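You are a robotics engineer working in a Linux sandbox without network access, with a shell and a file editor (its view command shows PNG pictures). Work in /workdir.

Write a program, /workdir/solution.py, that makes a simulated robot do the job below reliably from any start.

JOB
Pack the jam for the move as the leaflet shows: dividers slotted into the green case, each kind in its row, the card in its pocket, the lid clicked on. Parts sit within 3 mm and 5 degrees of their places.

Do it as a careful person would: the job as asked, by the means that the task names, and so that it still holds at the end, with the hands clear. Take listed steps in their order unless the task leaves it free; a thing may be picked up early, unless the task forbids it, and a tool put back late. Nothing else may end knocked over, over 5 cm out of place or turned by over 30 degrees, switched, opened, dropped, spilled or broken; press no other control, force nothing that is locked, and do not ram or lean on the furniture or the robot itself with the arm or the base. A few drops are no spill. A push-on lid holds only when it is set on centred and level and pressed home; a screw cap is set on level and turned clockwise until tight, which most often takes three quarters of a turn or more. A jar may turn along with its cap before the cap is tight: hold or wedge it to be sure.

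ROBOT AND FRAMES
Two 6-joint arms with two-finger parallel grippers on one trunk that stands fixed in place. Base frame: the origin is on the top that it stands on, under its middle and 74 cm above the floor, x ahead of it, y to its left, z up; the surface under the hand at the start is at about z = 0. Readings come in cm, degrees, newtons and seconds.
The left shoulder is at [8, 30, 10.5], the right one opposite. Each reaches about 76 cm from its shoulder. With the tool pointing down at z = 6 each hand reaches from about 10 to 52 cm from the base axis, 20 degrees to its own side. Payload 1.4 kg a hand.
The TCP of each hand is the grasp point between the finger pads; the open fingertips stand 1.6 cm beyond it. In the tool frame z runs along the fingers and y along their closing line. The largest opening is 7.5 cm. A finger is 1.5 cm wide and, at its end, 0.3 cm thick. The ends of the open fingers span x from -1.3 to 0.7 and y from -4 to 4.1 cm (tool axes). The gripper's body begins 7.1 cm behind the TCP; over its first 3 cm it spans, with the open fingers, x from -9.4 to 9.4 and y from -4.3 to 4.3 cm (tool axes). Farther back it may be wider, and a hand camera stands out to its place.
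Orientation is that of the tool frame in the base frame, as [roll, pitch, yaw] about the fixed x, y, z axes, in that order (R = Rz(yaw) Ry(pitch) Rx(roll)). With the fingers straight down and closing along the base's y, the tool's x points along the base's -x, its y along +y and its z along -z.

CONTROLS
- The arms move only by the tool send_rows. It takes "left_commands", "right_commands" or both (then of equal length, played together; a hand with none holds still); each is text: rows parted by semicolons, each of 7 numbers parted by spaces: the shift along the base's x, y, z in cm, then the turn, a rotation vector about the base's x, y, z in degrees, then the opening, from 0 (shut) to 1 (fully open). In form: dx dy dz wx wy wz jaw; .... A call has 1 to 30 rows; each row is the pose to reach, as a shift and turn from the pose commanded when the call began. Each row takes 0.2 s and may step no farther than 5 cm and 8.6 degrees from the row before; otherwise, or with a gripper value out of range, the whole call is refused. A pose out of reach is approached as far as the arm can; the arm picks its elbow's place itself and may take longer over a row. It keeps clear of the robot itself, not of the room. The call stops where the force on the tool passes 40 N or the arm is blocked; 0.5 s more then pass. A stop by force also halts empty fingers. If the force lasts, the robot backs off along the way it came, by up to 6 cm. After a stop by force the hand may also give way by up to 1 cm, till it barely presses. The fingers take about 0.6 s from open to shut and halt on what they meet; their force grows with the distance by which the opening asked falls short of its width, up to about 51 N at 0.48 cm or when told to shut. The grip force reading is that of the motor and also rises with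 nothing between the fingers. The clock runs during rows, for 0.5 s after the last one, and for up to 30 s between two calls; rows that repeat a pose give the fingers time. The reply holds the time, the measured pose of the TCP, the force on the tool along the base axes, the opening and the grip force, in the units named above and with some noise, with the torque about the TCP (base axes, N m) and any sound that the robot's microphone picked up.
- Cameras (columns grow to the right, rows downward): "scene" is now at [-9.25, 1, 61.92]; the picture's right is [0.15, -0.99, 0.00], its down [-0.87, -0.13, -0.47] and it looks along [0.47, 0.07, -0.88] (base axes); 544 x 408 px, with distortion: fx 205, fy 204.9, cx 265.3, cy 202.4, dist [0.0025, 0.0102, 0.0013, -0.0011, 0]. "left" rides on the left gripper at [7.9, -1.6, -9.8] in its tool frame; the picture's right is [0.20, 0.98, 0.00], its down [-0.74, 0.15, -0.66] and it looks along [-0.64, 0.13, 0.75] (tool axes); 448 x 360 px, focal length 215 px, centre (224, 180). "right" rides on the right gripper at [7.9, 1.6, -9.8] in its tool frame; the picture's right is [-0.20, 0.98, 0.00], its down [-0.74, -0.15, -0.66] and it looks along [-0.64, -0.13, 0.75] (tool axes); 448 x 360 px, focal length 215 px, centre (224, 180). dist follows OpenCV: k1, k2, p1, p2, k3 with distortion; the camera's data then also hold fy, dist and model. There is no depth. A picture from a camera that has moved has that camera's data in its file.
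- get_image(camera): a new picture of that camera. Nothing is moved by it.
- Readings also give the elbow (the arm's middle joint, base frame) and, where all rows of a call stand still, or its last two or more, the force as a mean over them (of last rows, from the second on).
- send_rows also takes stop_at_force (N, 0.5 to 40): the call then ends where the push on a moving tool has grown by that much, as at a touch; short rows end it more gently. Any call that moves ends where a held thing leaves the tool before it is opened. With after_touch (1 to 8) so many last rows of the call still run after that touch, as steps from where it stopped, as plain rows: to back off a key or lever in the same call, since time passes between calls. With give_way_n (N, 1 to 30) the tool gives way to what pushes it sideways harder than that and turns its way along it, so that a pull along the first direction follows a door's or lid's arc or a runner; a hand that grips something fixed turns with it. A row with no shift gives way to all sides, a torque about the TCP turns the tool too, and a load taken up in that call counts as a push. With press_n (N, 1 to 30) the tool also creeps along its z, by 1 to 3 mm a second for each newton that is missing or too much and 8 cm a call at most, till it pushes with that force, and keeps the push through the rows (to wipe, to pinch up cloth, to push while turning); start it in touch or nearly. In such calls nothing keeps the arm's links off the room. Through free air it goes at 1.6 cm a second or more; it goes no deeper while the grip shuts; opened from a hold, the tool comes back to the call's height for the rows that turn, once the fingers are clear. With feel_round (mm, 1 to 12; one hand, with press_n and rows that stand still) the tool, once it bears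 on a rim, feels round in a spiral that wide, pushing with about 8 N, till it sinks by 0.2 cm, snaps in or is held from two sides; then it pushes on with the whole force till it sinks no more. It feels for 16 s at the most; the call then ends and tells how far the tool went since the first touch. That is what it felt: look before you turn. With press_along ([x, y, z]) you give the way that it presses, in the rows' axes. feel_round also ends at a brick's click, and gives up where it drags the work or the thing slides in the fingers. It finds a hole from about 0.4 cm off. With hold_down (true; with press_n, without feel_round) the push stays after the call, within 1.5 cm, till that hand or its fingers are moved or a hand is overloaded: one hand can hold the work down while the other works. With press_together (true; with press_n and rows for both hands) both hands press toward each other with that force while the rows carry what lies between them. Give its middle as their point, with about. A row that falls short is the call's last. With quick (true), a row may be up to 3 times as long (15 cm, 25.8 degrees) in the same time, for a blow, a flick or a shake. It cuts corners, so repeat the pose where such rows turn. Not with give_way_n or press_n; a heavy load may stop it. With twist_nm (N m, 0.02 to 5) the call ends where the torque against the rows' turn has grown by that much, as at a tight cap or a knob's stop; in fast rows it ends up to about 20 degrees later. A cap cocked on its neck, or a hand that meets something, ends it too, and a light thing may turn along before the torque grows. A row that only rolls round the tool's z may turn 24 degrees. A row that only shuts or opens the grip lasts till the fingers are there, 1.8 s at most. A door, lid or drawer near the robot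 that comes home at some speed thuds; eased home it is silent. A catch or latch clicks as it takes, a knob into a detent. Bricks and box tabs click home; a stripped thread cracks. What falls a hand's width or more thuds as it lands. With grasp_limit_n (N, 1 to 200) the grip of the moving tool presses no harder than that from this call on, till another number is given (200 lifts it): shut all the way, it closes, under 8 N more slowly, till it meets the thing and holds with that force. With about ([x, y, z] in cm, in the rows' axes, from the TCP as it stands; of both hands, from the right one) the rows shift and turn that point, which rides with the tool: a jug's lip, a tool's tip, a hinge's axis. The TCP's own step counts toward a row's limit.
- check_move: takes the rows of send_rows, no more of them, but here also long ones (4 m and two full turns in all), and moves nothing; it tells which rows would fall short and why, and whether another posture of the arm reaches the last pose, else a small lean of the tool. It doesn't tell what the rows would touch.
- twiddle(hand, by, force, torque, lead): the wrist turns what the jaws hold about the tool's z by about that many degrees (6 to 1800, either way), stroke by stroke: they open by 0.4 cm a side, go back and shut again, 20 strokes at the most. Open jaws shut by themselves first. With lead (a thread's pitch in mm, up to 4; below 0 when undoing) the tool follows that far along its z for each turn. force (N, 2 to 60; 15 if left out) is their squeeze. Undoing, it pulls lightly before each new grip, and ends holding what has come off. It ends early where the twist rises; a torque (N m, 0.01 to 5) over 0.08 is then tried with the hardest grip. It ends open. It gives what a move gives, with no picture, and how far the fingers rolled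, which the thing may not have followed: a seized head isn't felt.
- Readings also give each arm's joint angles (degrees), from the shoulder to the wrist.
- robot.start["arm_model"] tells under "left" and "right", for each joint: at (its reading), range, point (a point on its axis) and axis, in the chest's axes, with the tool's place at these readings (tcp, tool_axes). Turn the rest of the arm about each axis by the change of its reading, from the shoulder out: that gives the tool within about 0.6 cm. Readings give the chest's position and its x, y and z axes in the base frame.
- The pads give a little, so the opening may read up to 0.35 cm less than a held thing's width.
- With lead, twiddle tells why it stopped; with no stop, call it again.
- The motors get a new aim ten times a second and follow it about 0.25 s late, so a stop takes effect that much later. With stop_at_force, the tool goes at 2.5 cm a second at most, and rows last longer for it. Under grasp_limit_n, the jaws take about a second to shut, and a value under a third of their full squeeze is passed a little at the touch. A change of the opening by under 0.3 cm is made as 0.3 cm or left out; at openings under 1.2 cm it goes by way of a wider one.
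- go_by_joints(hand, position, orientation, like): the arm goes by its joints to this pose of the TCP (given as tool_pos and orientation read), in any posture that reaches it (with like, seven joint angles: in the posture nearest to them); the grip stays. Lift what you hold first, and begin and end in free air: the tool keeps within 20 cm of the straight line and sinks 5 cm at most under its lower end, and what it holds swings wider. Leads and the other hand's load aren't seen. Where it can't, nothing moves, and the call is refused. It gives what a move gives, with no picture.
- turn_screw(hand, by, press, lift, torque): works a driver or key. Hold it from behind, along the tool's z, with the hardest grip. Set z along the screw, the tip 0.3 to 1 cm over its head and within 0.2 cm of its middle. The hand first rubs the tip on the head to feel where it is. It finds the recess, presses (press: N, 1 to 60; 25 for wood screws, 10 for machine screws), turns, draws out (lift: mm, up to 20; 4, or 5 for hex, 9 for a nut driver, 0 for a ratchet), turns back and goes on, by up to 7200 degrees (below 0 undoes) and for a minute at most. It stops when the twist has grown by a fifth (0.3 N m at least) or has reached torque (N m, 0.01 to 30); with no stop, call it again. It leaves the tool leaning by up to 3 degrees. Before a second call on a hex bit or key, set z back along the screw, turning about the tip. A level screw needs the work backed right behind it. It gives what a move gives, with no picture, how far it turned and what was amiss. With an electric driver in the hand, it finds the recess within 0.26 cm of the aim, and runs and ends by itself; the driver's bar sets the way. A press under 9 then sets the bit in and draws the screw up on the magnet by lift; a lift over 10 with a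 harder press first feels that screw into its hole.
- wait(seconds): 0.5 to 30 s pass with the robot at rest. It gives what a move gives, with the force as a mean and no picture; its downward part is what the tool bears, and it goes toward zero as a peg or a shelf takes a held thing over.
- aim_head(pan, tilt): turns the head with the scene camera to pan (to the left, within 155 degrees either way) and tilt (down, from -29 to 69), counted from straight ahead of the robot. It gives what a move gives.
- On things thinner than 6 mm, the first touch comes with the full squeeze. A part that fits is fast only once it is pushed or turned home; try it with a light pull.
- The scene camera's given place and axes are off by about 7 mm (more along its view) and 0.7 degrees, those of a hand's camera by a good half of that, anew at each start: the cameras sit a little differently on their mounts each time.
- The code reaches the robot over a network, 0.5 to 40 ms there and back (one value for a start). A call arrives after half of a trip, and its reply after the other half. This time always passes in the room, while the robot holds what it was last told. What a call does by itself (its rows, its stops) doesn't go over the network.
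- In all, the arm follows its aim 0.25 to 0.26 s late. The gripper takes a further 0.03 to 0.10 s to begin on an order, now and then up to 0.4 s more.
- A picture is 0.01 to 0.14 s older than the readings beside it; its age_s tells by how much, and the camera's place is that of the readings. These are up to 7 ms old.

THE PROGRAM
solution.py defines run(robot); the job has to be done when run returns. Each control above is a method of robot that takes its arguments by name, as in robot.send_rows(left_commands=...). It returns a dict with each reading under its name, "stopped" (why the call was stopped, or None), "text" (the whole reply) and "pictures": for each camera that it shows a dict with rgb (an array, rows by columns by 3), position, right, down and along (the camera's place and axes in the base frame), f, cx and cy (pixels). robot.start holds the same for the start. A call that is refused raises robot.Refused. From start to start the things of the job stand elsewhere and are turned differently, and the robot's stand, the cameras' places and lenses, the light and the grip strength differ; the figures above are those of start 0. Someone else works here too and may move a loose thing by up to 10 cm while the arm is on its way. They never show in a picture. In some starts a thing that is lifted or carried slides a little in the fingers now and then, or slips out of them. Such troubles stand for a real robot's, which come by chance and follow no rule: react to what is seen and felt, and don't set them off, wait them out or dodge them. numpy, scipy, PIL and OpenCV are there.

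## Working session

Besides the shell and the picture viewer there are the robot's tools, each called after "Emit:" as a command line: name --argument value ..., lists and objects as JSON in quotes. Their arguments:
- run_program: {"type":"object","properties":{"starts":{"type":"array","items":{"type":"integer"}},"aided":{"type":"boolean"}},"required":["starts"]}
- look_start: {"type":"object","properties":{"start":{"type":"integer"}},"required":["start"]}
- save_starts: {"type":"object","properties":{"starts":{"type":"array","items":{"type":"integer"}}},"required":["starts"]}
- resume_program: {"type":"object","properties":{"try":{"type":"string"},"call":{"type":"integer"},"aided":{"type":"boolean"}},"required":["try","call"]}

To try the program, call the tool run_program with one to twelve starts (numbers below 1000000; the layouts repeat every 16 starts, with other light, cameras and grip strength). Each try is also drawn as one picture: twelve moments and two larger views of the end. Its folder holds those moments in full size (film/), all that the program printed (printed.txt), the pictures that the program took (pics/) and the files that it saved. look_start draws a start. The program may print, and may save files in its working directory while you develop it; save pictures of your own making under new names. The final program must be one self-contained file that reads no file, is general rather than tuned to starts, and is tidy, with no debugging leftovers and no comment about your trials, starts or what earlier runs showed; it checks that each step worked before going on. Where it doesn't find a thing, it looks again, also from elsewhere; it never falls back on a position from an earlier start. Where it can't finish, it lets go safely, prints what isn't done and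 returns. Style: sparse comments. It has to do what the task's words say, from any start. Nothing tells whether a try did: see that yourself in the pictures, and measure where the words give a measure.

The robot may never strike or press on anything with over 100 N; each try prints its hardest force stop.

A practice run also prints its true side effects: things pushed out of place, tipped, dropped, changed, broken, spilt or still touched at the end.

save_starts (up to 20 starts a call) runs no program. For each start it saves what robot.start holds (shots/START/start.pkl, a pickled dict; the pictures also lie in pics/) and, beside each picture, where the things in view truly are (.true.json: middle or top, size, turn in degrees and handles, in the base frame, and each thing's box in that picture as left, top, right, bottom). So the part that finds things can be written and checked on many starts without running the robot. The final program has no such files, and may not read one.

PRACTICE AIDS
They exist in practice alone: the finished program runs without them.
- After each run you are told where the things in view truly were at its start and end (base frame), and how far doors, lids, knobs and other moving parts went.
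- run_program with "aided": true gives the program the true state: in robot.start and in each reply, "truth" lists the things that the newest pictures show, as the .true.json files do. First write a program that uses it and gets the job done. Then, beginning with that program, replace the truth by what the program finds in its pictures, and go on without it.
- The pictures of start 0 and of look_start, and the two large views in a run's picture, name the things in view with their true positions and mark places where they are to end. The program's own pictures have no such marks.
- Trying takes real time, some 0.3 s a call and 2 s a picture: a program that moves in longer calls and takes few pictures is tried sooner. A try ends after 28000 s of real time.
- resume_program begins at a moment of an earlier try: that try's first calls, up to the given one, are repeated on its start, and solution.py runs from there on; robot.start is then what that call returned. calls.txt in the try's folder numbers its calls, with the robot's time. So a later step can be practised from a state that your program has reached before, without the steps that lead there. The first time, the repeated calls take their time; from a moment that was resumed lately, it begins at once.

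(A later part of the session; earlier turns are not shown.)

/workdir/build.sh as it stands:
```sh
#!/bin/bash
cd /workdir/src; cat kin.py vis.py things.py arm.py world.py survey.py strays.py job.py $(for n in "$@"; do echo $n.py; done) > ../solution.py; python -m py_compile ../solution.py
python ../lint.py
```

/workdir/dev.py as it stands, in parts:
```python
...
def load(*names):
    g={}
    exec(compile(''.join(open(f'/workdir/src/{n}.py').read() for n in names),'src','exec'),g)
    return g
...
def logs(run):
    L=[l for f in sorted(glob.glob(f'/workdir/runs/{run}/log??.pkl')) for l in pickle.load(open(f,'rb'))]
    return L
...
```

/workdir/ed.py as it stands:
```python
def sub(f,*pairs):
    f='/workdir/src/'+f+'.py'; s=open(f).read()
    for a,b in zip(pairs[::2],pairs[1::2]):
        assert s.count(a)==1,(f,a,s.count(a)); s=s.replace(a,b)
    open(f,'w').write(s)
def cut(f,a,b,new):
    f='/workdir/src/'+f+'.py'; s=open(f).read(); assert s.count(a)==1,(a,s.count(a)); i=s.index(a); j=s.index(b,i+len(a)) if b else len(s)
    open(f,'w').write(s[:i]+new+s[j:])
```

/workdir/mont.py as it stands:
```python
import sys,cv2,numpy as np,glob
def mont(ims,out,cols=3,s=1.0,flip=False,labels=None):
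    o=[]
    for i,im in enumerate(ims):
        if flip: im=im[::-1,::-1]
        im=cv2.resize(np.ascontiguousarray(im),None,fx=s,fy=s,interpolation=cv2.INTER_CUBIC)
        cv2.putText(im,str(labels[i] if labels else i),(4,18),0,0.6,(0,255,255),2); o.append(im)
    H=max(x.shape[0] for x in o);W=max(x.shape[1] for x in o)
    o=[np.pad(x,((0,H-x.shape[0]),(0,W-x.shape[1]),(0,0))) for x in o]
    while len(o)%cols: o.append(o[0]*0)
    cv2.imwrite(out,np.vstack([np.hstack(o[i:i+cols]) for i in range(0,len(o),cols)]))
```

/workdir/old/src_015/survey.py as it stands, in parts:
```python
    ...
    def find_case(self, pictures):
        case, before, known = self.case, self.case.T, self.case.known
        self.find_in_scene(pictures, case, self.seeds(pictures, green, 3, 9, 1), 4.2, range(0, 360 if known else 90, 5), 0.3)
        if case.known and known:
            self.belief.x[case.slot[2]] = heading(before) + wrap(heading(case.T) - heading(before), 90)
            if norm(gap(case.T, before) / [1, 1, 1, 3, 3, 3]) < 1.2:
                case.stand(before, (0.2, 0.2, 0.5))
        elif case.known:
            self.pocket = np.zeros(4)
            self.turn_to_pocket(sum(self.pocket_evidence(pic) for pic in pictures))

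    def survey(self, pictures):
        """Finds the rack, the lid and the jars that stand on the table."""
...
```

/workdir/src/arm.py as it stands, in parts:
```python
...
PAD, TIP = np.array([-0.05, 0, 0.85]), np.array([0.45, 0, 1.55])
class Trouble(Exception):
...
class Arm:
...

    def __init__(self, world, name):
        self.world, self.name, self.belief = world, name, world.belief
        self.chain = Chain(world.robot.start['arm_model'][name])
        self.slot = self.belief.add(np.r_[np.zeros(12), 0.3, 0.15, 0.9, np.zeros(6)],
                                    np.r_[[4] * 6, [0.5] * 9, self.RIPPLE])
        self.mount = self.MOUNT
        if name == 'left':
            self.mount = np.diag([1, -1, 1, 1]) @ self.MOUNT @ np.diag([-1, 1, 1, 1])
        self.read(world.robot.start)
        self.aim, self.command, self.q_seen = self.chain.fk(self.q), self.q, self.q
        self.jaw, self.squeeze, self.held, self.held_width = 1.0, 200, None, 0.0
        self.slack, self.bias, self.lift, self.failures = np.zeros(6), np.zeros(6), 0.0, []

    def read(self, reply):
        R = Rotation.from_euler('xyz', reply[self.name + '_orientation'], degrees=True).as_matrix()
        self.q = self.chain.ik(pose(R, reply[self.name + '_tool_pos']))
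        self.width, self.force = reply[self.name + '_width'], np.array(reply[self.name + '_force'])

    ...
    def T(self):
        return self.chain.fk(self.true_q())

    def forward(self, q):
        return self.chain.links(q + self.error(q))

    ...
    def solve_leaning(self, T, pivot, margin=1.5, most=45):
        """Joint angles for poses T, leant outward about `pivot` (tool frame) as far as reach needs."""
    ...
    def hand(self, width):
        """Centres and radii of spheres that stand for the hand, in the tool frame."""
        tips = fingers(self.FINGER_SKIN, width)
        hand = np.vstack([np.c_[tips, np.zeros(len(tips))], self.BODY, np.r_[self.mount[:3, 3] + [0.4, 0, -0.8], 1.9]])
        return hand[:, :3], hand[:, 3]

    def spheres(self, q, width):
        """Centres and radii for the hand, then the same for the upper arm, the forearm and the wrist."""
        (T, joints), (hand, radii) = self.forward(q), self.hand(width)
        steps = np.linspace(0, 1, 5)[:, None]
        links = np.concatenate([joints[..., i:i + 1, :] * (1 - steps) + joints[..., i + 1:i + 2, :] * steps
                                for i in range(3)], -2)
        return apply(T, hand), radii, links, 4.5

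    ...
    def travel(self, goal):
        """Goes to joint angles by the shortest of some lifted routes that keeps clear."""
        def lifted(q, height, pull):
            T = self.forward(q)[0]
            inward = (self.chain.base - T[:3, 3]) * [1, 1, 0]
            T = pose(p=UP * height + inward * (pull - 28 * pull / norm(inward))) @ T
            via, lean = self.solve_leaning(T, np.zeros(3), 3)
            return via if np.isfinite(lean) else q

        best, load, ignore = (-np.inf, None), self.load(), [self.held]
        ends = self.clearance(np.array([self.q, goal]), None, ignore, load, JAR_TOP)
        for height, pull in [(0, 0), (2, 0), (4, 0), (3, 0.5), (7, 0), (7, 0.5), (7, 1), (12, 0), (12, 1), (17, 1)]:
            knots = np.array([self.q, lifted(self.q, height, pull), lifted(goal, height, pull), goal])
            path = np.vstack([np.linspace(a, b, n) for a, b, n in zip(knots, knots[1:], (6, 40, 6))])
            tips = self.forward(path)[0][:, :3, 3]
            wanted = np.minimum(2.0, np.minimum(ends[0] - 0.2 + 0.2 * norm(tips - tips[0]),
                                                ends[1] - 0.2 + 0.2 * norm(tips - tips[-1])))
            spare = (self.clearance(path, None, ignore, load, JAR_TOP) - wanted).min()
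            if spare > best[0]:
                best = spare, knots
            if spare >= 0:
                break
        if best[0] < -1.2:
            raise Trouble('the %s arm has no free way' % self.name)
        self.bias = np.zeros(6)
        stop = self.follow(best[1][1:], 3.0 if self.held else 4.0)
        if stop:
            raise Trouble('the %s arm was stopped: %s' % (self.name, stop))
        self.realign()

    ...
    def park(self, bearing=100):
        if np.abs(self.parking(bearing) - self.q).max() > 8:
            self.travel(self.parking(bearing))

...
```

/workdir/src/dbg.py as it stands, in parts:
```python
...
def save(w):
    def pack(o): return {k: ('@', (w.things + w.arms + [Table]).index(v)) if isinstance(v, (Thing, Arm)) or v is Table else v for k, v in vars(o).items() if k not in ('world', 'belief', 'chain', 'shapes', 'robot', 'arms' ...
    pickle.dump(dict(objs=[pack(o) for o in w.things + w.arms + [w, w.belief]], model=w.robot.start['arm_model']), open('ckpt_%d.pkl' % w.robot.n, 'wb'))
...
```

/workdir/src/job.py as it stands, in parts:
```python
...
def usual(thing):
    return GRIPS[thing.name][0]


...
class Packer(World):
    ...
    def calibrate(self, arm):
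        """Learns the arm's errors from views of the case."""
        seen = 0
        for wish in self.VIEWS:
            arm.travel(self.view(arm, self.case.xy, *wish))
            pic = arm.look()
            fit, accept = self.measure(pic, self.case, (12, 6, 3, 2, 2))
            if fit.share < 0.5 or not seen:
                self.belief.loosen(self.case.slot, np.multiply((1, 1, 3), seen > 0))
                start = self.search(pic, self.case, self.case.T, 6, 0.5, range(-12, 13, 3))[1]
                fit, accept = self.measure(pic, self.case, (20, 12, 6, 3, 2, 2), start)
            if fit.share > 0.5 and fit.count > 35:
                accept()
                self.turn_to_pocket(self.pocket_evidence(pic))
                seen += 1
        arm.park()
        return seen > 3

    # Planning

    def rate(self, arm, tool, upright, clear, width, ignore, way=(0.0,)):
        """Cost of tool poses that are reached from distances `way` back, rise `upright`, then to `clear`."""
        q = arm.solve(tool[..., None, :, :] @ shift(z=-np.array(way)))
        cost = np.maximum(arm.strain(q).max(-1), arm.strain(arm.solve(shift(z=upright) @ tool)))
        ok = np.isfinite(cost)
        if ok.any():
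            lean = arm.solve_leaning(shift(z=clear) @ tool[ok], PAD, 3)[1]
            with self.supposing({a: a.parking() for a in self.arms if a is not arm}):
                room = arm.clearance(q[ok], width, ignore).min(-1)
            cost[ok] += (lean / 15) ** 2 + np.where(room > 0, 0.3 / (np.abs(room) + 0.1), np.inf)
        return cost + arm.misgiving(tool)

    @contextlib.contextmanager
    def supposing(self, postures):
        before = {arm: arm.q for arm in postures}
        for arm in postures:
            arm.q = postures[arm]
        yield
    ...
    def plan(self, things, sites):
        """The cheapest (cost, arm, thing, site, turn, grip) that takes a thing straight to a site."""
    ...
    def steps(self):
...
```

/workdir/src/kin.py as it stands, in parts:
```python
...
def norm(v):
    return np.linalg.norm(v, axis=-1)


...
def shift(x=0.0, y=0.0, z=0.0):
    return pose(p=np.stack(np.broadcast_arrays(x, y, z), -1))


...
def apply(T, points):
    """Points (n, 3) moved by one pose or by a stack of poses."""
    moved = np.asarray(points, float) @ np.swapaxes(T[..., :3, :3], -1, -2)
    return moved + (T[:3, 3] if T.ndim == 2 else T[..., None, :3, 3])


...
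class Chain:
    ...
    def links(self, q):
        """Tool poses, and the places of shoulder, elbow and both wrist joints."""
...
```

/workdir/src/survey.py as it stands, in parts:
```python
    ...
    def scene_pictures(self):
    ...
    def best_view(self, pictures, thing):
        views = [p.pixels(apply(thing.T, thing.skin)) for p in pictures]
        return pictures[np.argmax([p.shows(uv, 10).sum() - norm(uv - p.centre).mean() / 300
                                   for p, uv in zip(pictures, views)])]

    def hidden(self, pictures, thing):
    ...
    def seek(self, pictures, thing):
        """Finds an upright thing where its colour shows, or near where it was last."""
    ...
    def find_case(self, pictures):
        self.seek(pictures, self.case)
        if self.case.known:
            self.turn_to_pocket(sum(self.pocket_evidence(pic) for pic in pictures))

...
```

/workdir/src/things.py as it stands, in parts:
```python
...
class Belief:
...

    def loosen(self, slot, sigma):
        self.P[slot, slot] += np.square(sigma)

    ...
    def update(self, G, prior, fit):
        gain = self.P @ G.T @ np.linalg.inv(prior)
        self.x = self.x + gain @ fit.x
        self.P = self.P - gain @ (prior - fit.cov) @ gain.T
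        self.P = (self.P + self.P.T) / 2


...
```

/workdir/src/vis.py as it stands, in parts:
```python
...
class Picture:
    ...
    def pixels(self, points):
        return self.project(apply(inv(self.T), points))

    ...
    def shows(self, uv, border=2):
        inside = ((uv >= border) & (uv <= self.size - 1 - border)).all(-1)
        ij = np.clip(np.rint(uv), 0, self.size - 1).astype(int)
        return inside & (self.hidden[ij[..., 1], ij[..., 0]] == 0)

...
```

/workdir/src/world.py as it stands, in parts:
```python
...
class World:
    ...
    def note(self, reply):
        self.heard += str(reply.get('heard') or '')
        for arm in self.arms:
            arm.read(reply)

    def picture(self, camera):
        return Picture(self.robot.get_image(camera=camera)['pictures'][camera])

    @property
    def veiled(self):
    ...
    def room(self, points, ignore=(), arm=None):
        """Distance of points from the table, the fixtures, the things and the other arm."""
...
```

View /workdir/runs/042_start76/film.png

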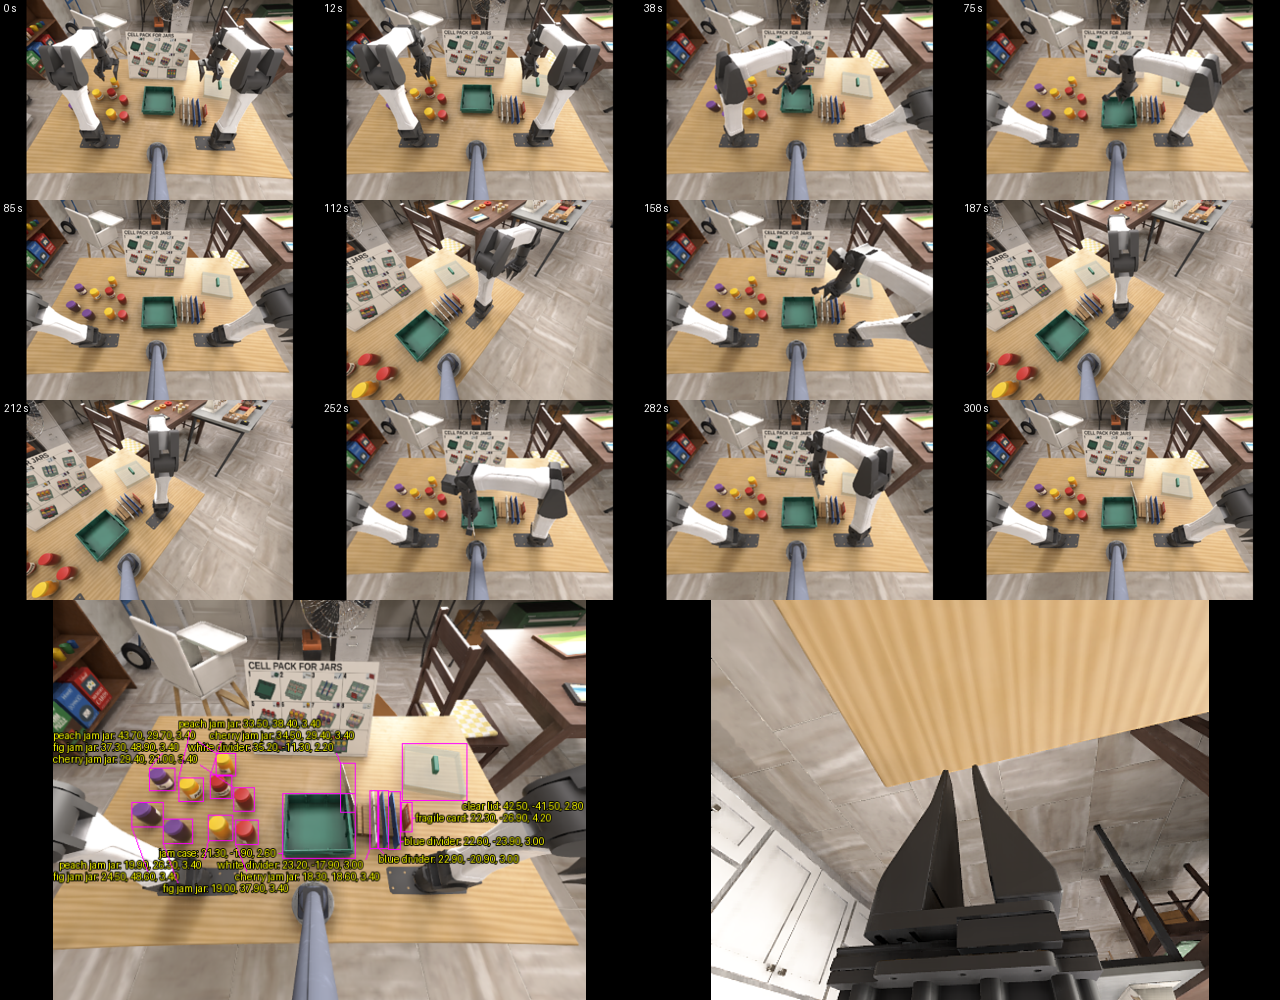

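```bash
cd /workdir && python - <<'EOF'
from ed import *
sub('job',"""        arm.park()
        return seen > 3
""","""        arm.park()
        return seen > 3

    def calibrate_arms(self):
        \"\"\"A calibration counts only if the scene camera finds the case unmoved after it; returns its last pictures.\"\"\"
        belief, waiting, spot = self.belief, list(self.arms), self.case.xy
        for _ in range(6):
            prior = belief.save()
            done = self.case.known and self.calibrate(waiting[0])
            learnt, pictures = belief.save(), self.scene_pictures()
            self.seek(pictures, self.case)
            last, spot = spot, self.case.xy
            if done and self.case.known and norm(spot - last) < 1:
                belief.restore(learnt)
                waiting.pop(0)
            else:
                belief.restore(prior)
                self.find_case(pictures)
            if not waiting:
                return pictures
        raise Trouble('the case is not found')
""",
"""        for arm in self.arms:
            if not (self.case.known and self.calibrate(arm)):
                self.find_case(self.scene_pictures())
                if not (self.case.known and self.calibrate(arm)):
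                    raise Trouble('the case is not found')
        pictures = self.scene_pictures()
""","""        pictures = self.calibrate_arms()
""")
sub('things',"""    def loosen(self, slot""","""    def save(self):
        return self.x.copy(), self.P.copy()

    def restore(self, saved):
        self.x, self.P = saved

    def loosen(self, slot""")
sub('survey',"""        self.seek(pictures, self.case)
        if self.case.known:
""","""        self.pocket = np.zeros(4)
        self.seek(pictures, self.case)
        if self.case.known:
""",
"""        views = [p.pixels(apply(thing.T, thing.skin)) for p in pictures]
        return pictures[np.argmax([p.shows(uv, 10).sum() - norm(uv - p.centre).mean() / 300
                                   for p, uv in zip(pictures, views)])]
""","""        \"\"\"The picture that shows a thing best; of equal ones, the latest.\"\"\"
        views = [p.pixels(apply(thing.T, thing.skin)) for p in pictures]
        return pictures[np.argmax([p.shows(uv, 10).sum() - norm(uv - p.centre).mean() / 300 + 0.01 * i
                                   for i, (p, uv) in enumerate(zip(pictures, views))])]
""")
EOF
grep -v "arrive\|refit" runs/042_start67/debug.txt | grep -B12 -A8 "no free way" | cut -c1-150; grep -v "arrive\|refit" runs/042_start74/debug.txt | grep -B6 -A8 "TROUBLE" | cut -c1-150
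```

```text
  settle 0.08 lift 1.04 [-0.01 -0.17  0.25]
  486 see case [ 0.01  0.01  0.    0.11 -0.1   0.01] [-0.01 -0.   -0.01] 0.92/150
 MISFIT held fig jar [ 0.09  0.16 -0.   -0.    0.01  0.  ] 0.88  | true [ 6.09 -5.59  3.8 ] err [ 0.11  0.11 -0.01] yaw 0.0 tilt 0.0/0.2
  settle 0.03 lift 1.13 [ 0.03 -0.22  0.17]
  491 see case [-0.    0.01  0.01  0.07 -0.08  0.  ] [ 0.01 -0.   -0.03] 0.91/145
 MISFIT held fig jar [ 0.04 -0.01 -0.    0.    0.    0.  ] 0.86  | true [ 5.99 -5.8   3.8 ] err [0.07 0.11 0.02] yaw 0.0 tilt 0.0/0.2
  493 see case [ 0.01 -0.01  0.    0.07 -0.09 -0.01] [-0.    0.02  0.01] 0.93/137
 MISFIT fig jar [ 0.04 -0.04 -0.   -0.    0.01  0.  ] 0.88  | true [ 5.99 -5.8   3.8 ] err [0.09 0.1  0.  ] yaw 0.0 tilt 0.0/0.0
  495 see case [ 0.01  0.    0.01 -0.07  0.03  0.02] [-0.01 -0.01  0.  ] 0.96/173
 DONE fig jar [ 0.05 -0.03 -0.    0.02 -0.   -0.  ] 0.97  | true [ 5.99 -5.8   3.8 ] err [0.09 0.1  0.  ] yaw 0.0 tilt 0.0/0.0
 CKPT 495
PLAN 2.0 left fig jar (np.int64(16), np.int64(8)) t=635/886
TROUBLE 496 the left arm has no free way
 CKPT 496
 SURVEY [ 13. -50. -35.   1.] [-71.5  53.5]  1.5/1 1.1/1 1.4/1 1.3/ 1.5/ 1.4/ 1.6/ 1.5/ 1.5/ 0.8/ 1.6/ 1.8/
 CKPT 505
PLAN 2.0 left fig jar (np.int64(16), np.int64(8)) t=650/902
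  509 see fig jar [-0.02  0.1  -0.11  0.56 -0.03 -0.01] [1.19 0.17 0.01] 0.95/109
  511 see fig jar [ 0.01  0.02 -0.02  0.27 -0.13  0.02] [-0.02  0.02  0.  ] 0.91/105
  settle 0.10 lift -0.04 [0. 0. 0.]
  513 see fig jar [-0.    0.05 -0.04  0.47 -0.11  0.01] [0.01 0.05 0.01] 0.80/95
  481 see case [ 0.02 -0.01 -0.05 -0.07  0.02  0.01] [-0.01 -0.   -0.  ] 0.89/211
 DONE fig jar [-0.   -0.05 -0.    0.01 -0.01  0.  ] 0.93  | true [-0.   -5.94  3.8 ] err [-0.   -0.04  0.  ] yaw 0.0 tilt 0.0/0.0
 CKPT 481
PLAN 1.4 left fig jar (np.int64(22), np.int64(6)) t=601/864
  484 see fig jar [-0.02  0.04 -0.03  0.16  0.07  0.  ] [ 0.48 -2.28 -0.  ] 0.06/6
  484 see fig jar [-0.01  0.02 -0.01  0.06  0.02  0.  ] [ 0.53 -2.62  0.  ] 0.14/14
TROUBLE 484 the fig jar is not where it was
 CKPT 484
 SURVEY [  6. -56. -52. -34.] [-60.5  64.5]  0.6/-1 0.8/-1 0.5/-1 0.4/ 0.3/ 0.3/ 0.6/ 0.6/ 0.5/ -- 0.7/ 0.7/
 STRAY 501 fig jar 0.59 [15.95  9.53  3.4 ] [0. 0. 1.] spot [13.2 18.4] t=912
  504 see case [-0.03 -0.   -0.03  0.01  0.4  -0.03] [ 0.05  0.03 -0.13] 0.91/163
  506 see case [-0.05  0.06 -0.02  0.36  0.39 -0.07] [ 0.02 -0.    0.04] 0.87/110
  508 see case [-0.02  0.03 -0.02  0.4   0.27  0.12] [-0.01 -0.01  0.  ] 0.77/53
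  510 see case [-0.01  0.02 -0.04  0.35  0.18 -0.01] [-0.    0.    0.01] 0.96/130
  512 see case [-0.02  0.03 -0.02  0.24  0.12  0.05] [ 0.01 -0.01 -0.01] 0.95/84
```

```bash
cd /workdir && cat >> dev.py <<'EOF'
def ckpt(g,run,n):
    d=pickle.load(open(f'/workdir/runs/{run}/ckpt_{n}.pkl','rb'))
    class Rb: pass
    Rb.start=dict(pickle.load(open('/workdir/shots/0/start.pkl','rb')),arm_model=d['model']); w=g['Packer'](Rb()); all_=w.things+w.arms
    for o,v in zip(all_+[w,w.belief],d['objs']):
        for k,x in v.items(): setattr(o,k,(all_+[g['Table']])[x[1]] if isinstance(x,tuple) and len(x)==2 and isinstance(x[0],str) else x)
    return w
EOF
cat > t66.py <<'EOF'
from dev import *
g=load('kin','vis','things','arm','world','survey','strays','job'); globals().update({k:v for k,v in g.items() if not k.startswith('__')})
w=ckpt(g,'042_start67',496); a=w.arms[0]
jars=[j for j in w.jars if j.name=='fig jar' and not j.carrier]; sites=list(w.steps())[7][1]
_,a,th,site,turn,grip=w.plan(jars,sites); print(a.name,th.xy,a.T[:3,3],a.q,w.arms[1].q)
tool=th.T@usual(th).turns[turn]@usual(th).tool[grip]
goal=a.solve_leaning(shift(z=max(4,10.3-tool[2,3]))@tool,PAD,3)[0]; print(goal,a.forward(goal)[0][:3,3])
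cl=a.clearance
def spy(q,*x):
    r=cl(q,*x)
    if len(q)>2:
        i=r.argmin(); hand,rad,links,t=a.spheres(q[i],a.width); rm=np.minimum(w.room(hand,[None],a),hand[:,2]-6.8)-rad
        print('min %.1f at %d'%(r[i],i),'hand %.1f'%rm.min(),hand[rm.argmin()],'links %.1f'%(w.room(links[3:],[None],a)-t).min(),'via z',a.forward(q[[6,45]])[0][:,2,3])
    else: print('ends',r)
    return r
a.clearance=spy; a.follow=lambda *x:None; a.realign=lambda:None
try: a.travel(goal)
except Trouble as e: print(e)
EOF
python t66.py
```

```text
left [6.  7.6] [41.74  1.13 10.71] [-37.88  33.48  64.98  65.33   0.1    9.34] [-100.4     1.96   99.09   78.84   -2.7     2.61]
[-83.77 -23.3  127.26  59.6   11.66  33.63] [ 6.2   7.95 11.05]
ends [2.09 1.6 ]
min 0.4 at 41 hand 0.4 [ 3.78  4.48 22.52] links 5.1 via z [10.71 11.05]
min 0.4 at 41 hand 0.4 [ 3.79  4.47 24.54] links 5.1 via z [12.71 13.05]
min 0.3 at 41 hand 0.3 [ 3.79  4.45 26.58] links 5.1 via z [14.71 15.05]
min -1.2 at 44 hand -1.2 [ 1.93  4.02 24.5 ] links 3.3 via z [13.71 14.05]
min 0.3 at 41 hand 0.3 [ 3.8   4.41 29.65] links 5.1 via z [17.71 18.05]
min -1.2 at 44 hand -1.2 [ 1.93  4.02 28.5 ] links 3.3 via z [17.71 18.05]
min -3.4 at 45 hand -3.4 [ 1.35  1.51 28.44] links 1.4 via z [17.71 18.05]
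min 0.5 at 41 hand 0.5 [ 3.75  4.74 34.26] links 5.3 via z [22.7  23.05]
min -3.4 at 45 hand -3.4 [ 1.35  1.51 33.44] links 1.4 via z [22.71 23.05]
min -2.2 at 45 hand -2.2 [ 1.34  3.28 38.36] links 3.0 via z [27.71 28.05]
the left arm has no free way
```

```bash
cd /workdir && python - <<'EOF'
from ed import *
sub('arm',"""        def lifted(q, height, pull):
""","""        def lifted(q, height, pull, radius):
""",
"inward * (pull - 28 * pull / norm(inward))","inward * pull * (1 - radius / norm(inward))",
"""        for height, pull in [(0, 0), (2, 0), (4, 0), (3, 0.5), (7, 0), (7, 0.5), (7, 1), (12, 0), (12, 1), (17, 1)]:
            knots = np.array([self.q, lifted(self.q, height, pull), lifted(goal, height, pull), goal])
""","""        for route in self.ROUTES:
            knots = np.array([self.q, lifted(self.q, *route), lifted(goal, *route), goal])
""",
"""    def __init__(self, world, name):""","""    # Detours: a height, and the share of the way toward a distance from the shoulder.
    ROUTES = [(0, 0, 28), (2, 0, 28), (4, 0, 28), (3, 0.5, 28), (7, 0, 28), (7, 0.5, 28), (7, 1, 28), (12, 0, 28),
              (12, 1, 28), (17, 1, 28), (4, 0.5, 18), (4, 1, 18)]

    def __init__(self, world, name):""")
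EOF
python t66.py | tail -4; sed -n 26,46p src/arm.py
```

```text
min 0.5 at 41 hand 0.5 [ 3.75  4.74 34.26] links 5.3 via z [22.7  23.05]
min -3.4 at 45 hand -3.4 [ 1.35  1.51 33.44] links 1.4 via z [22.71 23.05]
min -2.2 at 45 hand -2.2 [ 1.34  3.28 38.36] links 3.0 via z [27.71 28.05]
min 1.6 at 51 hand 1.6 [ 1.3   7.46 21.44] links 5.2 via z [14.71 15.05]
    STIFFNESS = np.array([80, 80, 80, 10, 10, 10])
    FRICTION = np.array([0.25, 0.25, 0.3, 0.3, 0.35, 0.45])
    PLAY = np.array([0.14, 0, 0, 0, 0.06, 0.03])
    RIPPLE = np.array([0.07, 0.08, 0.1, 0.15, 0.12, 0.15])
    SHAKE = np.outer(np.linspace(0.6, 0, 6) * [1, -1, 1, -1, 1, -1], [1, 1, -1, 1, 1, 1])
    MOUNT = pose(Rotation.from_matrix([[-0.2028, -0.7385, -0.643], [0.9792, -0.153, -0.1332],
                                       [0, -0.6567, 0.7541]]).as_matrix(), [7.86, 1.62, -9.72])
    FINGER = np.array([(0.57, 0.28, 1.52), (0.6, 0.75, -1.23), (0.62, 2.53, -5.5), (0.62, 2.53, -7),
                       (0.32, 0.01, 1.55), (-0.98, -0.03, 0.97), (-5.67, 0.28, -4.22)])
    FINGER_SKIN = np.array([(0.45, 0.28, 1.5), (0.45, 0, 1.5), (-1, 0.35, 0.95), (0.6, 0.5, 0.2), (0.6, 0.75, -1.2),
                            (0.6, 1.3, -2.6), (0.6, 1.9, -4), (0.6, 2.5, -5.5), (-2, 0.5, -0.2), (-3.2, 0.8, -1.5),
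                            (-4.4, 1.3, -2.9), (-5.7, 1.8, -4.2), (-2.5, 2, -4.5)])
    BODY = np.array([(x, y, -8.2, 2.2) for x in (-1.5, -7) for y in (-4, 0, 4)]
                    + [(-4.4, 0, -11.5, 4.5), (-4.4, 0, -16, 4), (3, 0, -11.5, 1.5)])

    # Detours: a height, and the share of the way toward a distance from the shoulder.
    ROUTES = [(0, 0, 28), (2, 0, 28), (4, 0, 28), (3, 0.5, 28), (7, 0, 28), (7, 0.5, 28), (7, 1, 28), (12, 0, 28),
              (12, 1, 28), (17, 1, 28), (4, 0.5, 18), (4, 1, 18)]

    def __init__(self, world, name):
        self.world, self.name, self.belief = world, name, world.belief
```

```bash
cd /workdir && cat > t67.py <<'EOF'
from dev import *
import os,re
for run in sorted(glob.glob('runs/03[013]_start*')+glob.glob('runs/042_start*'),key=lambda r:(int(r.split('start')[1])%16,r)):
    run=os.path.basename(run); L=logs(run); last={}; out=[]
    clock={int(l.split()[0]):float(l.split()[1]) for l in open(f'runs/{run}/calls.txt') if l.split()[0].isdigit()}
    s0=[l for l in L if l['truth']]
    first={}
    for l in L:
        for t in l['truth'] or []:
            n=t['name']; c=np.array(t['centre']); 
            if n in('jam case','slotted block','clear lid','jam leaflet'):
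                held=l['state']['things'][2][2] if n=='clear lid' else None
                if n in last and np.linalg.norm(c-last[n][0])>1.2 and not held and not last[n][3]: out.append('%s %s yaw %.0f t %.0f-%.0f'%(n,(c-last[n][0])[:2].round(1),t['yaw']-last[n][2],clock.get(last[n][1],0),clock.get(l['n'],0)))
                last[n]=(c,l['n'],t['yaw'],held)
    b=open(f'runs/{run}/brief.txt').read()
    out+=re.findall(r'TROUBLE (\d+ the \w+ jar) is not where',b)
    print(int(run.split('start')[1])%16,run[4:],'; '.join(out),flush=True)
EOF
python t67.py 2>&1 | awk 'NF>2'
```

```text
1 start17 444 the fig jar
1 start33 222 the cherry jar
2 start34 jam case [-4.  -2.9] yaw 0 t 30-33
4 start20 390 the fig jar
5 start37 467 the fig jar
5 start53 jam case [-5.4  5.8] yaw 2 t 31-34; 505 the fig jar
6 start38 273 the cherry jar
9 start41 467 the fig jar
10 start74 484 the fig jar
12 start28 311 the peach jar
12 start76 jam case [-1.8 -0.2] yaw 0 t 41-44; jam case [-7.7 -0.7] yaw 2 t 44-58
```

```bash
cd /workdir; ./build.sh dbg ex6
```

```text
ATTR? w sum 288
```

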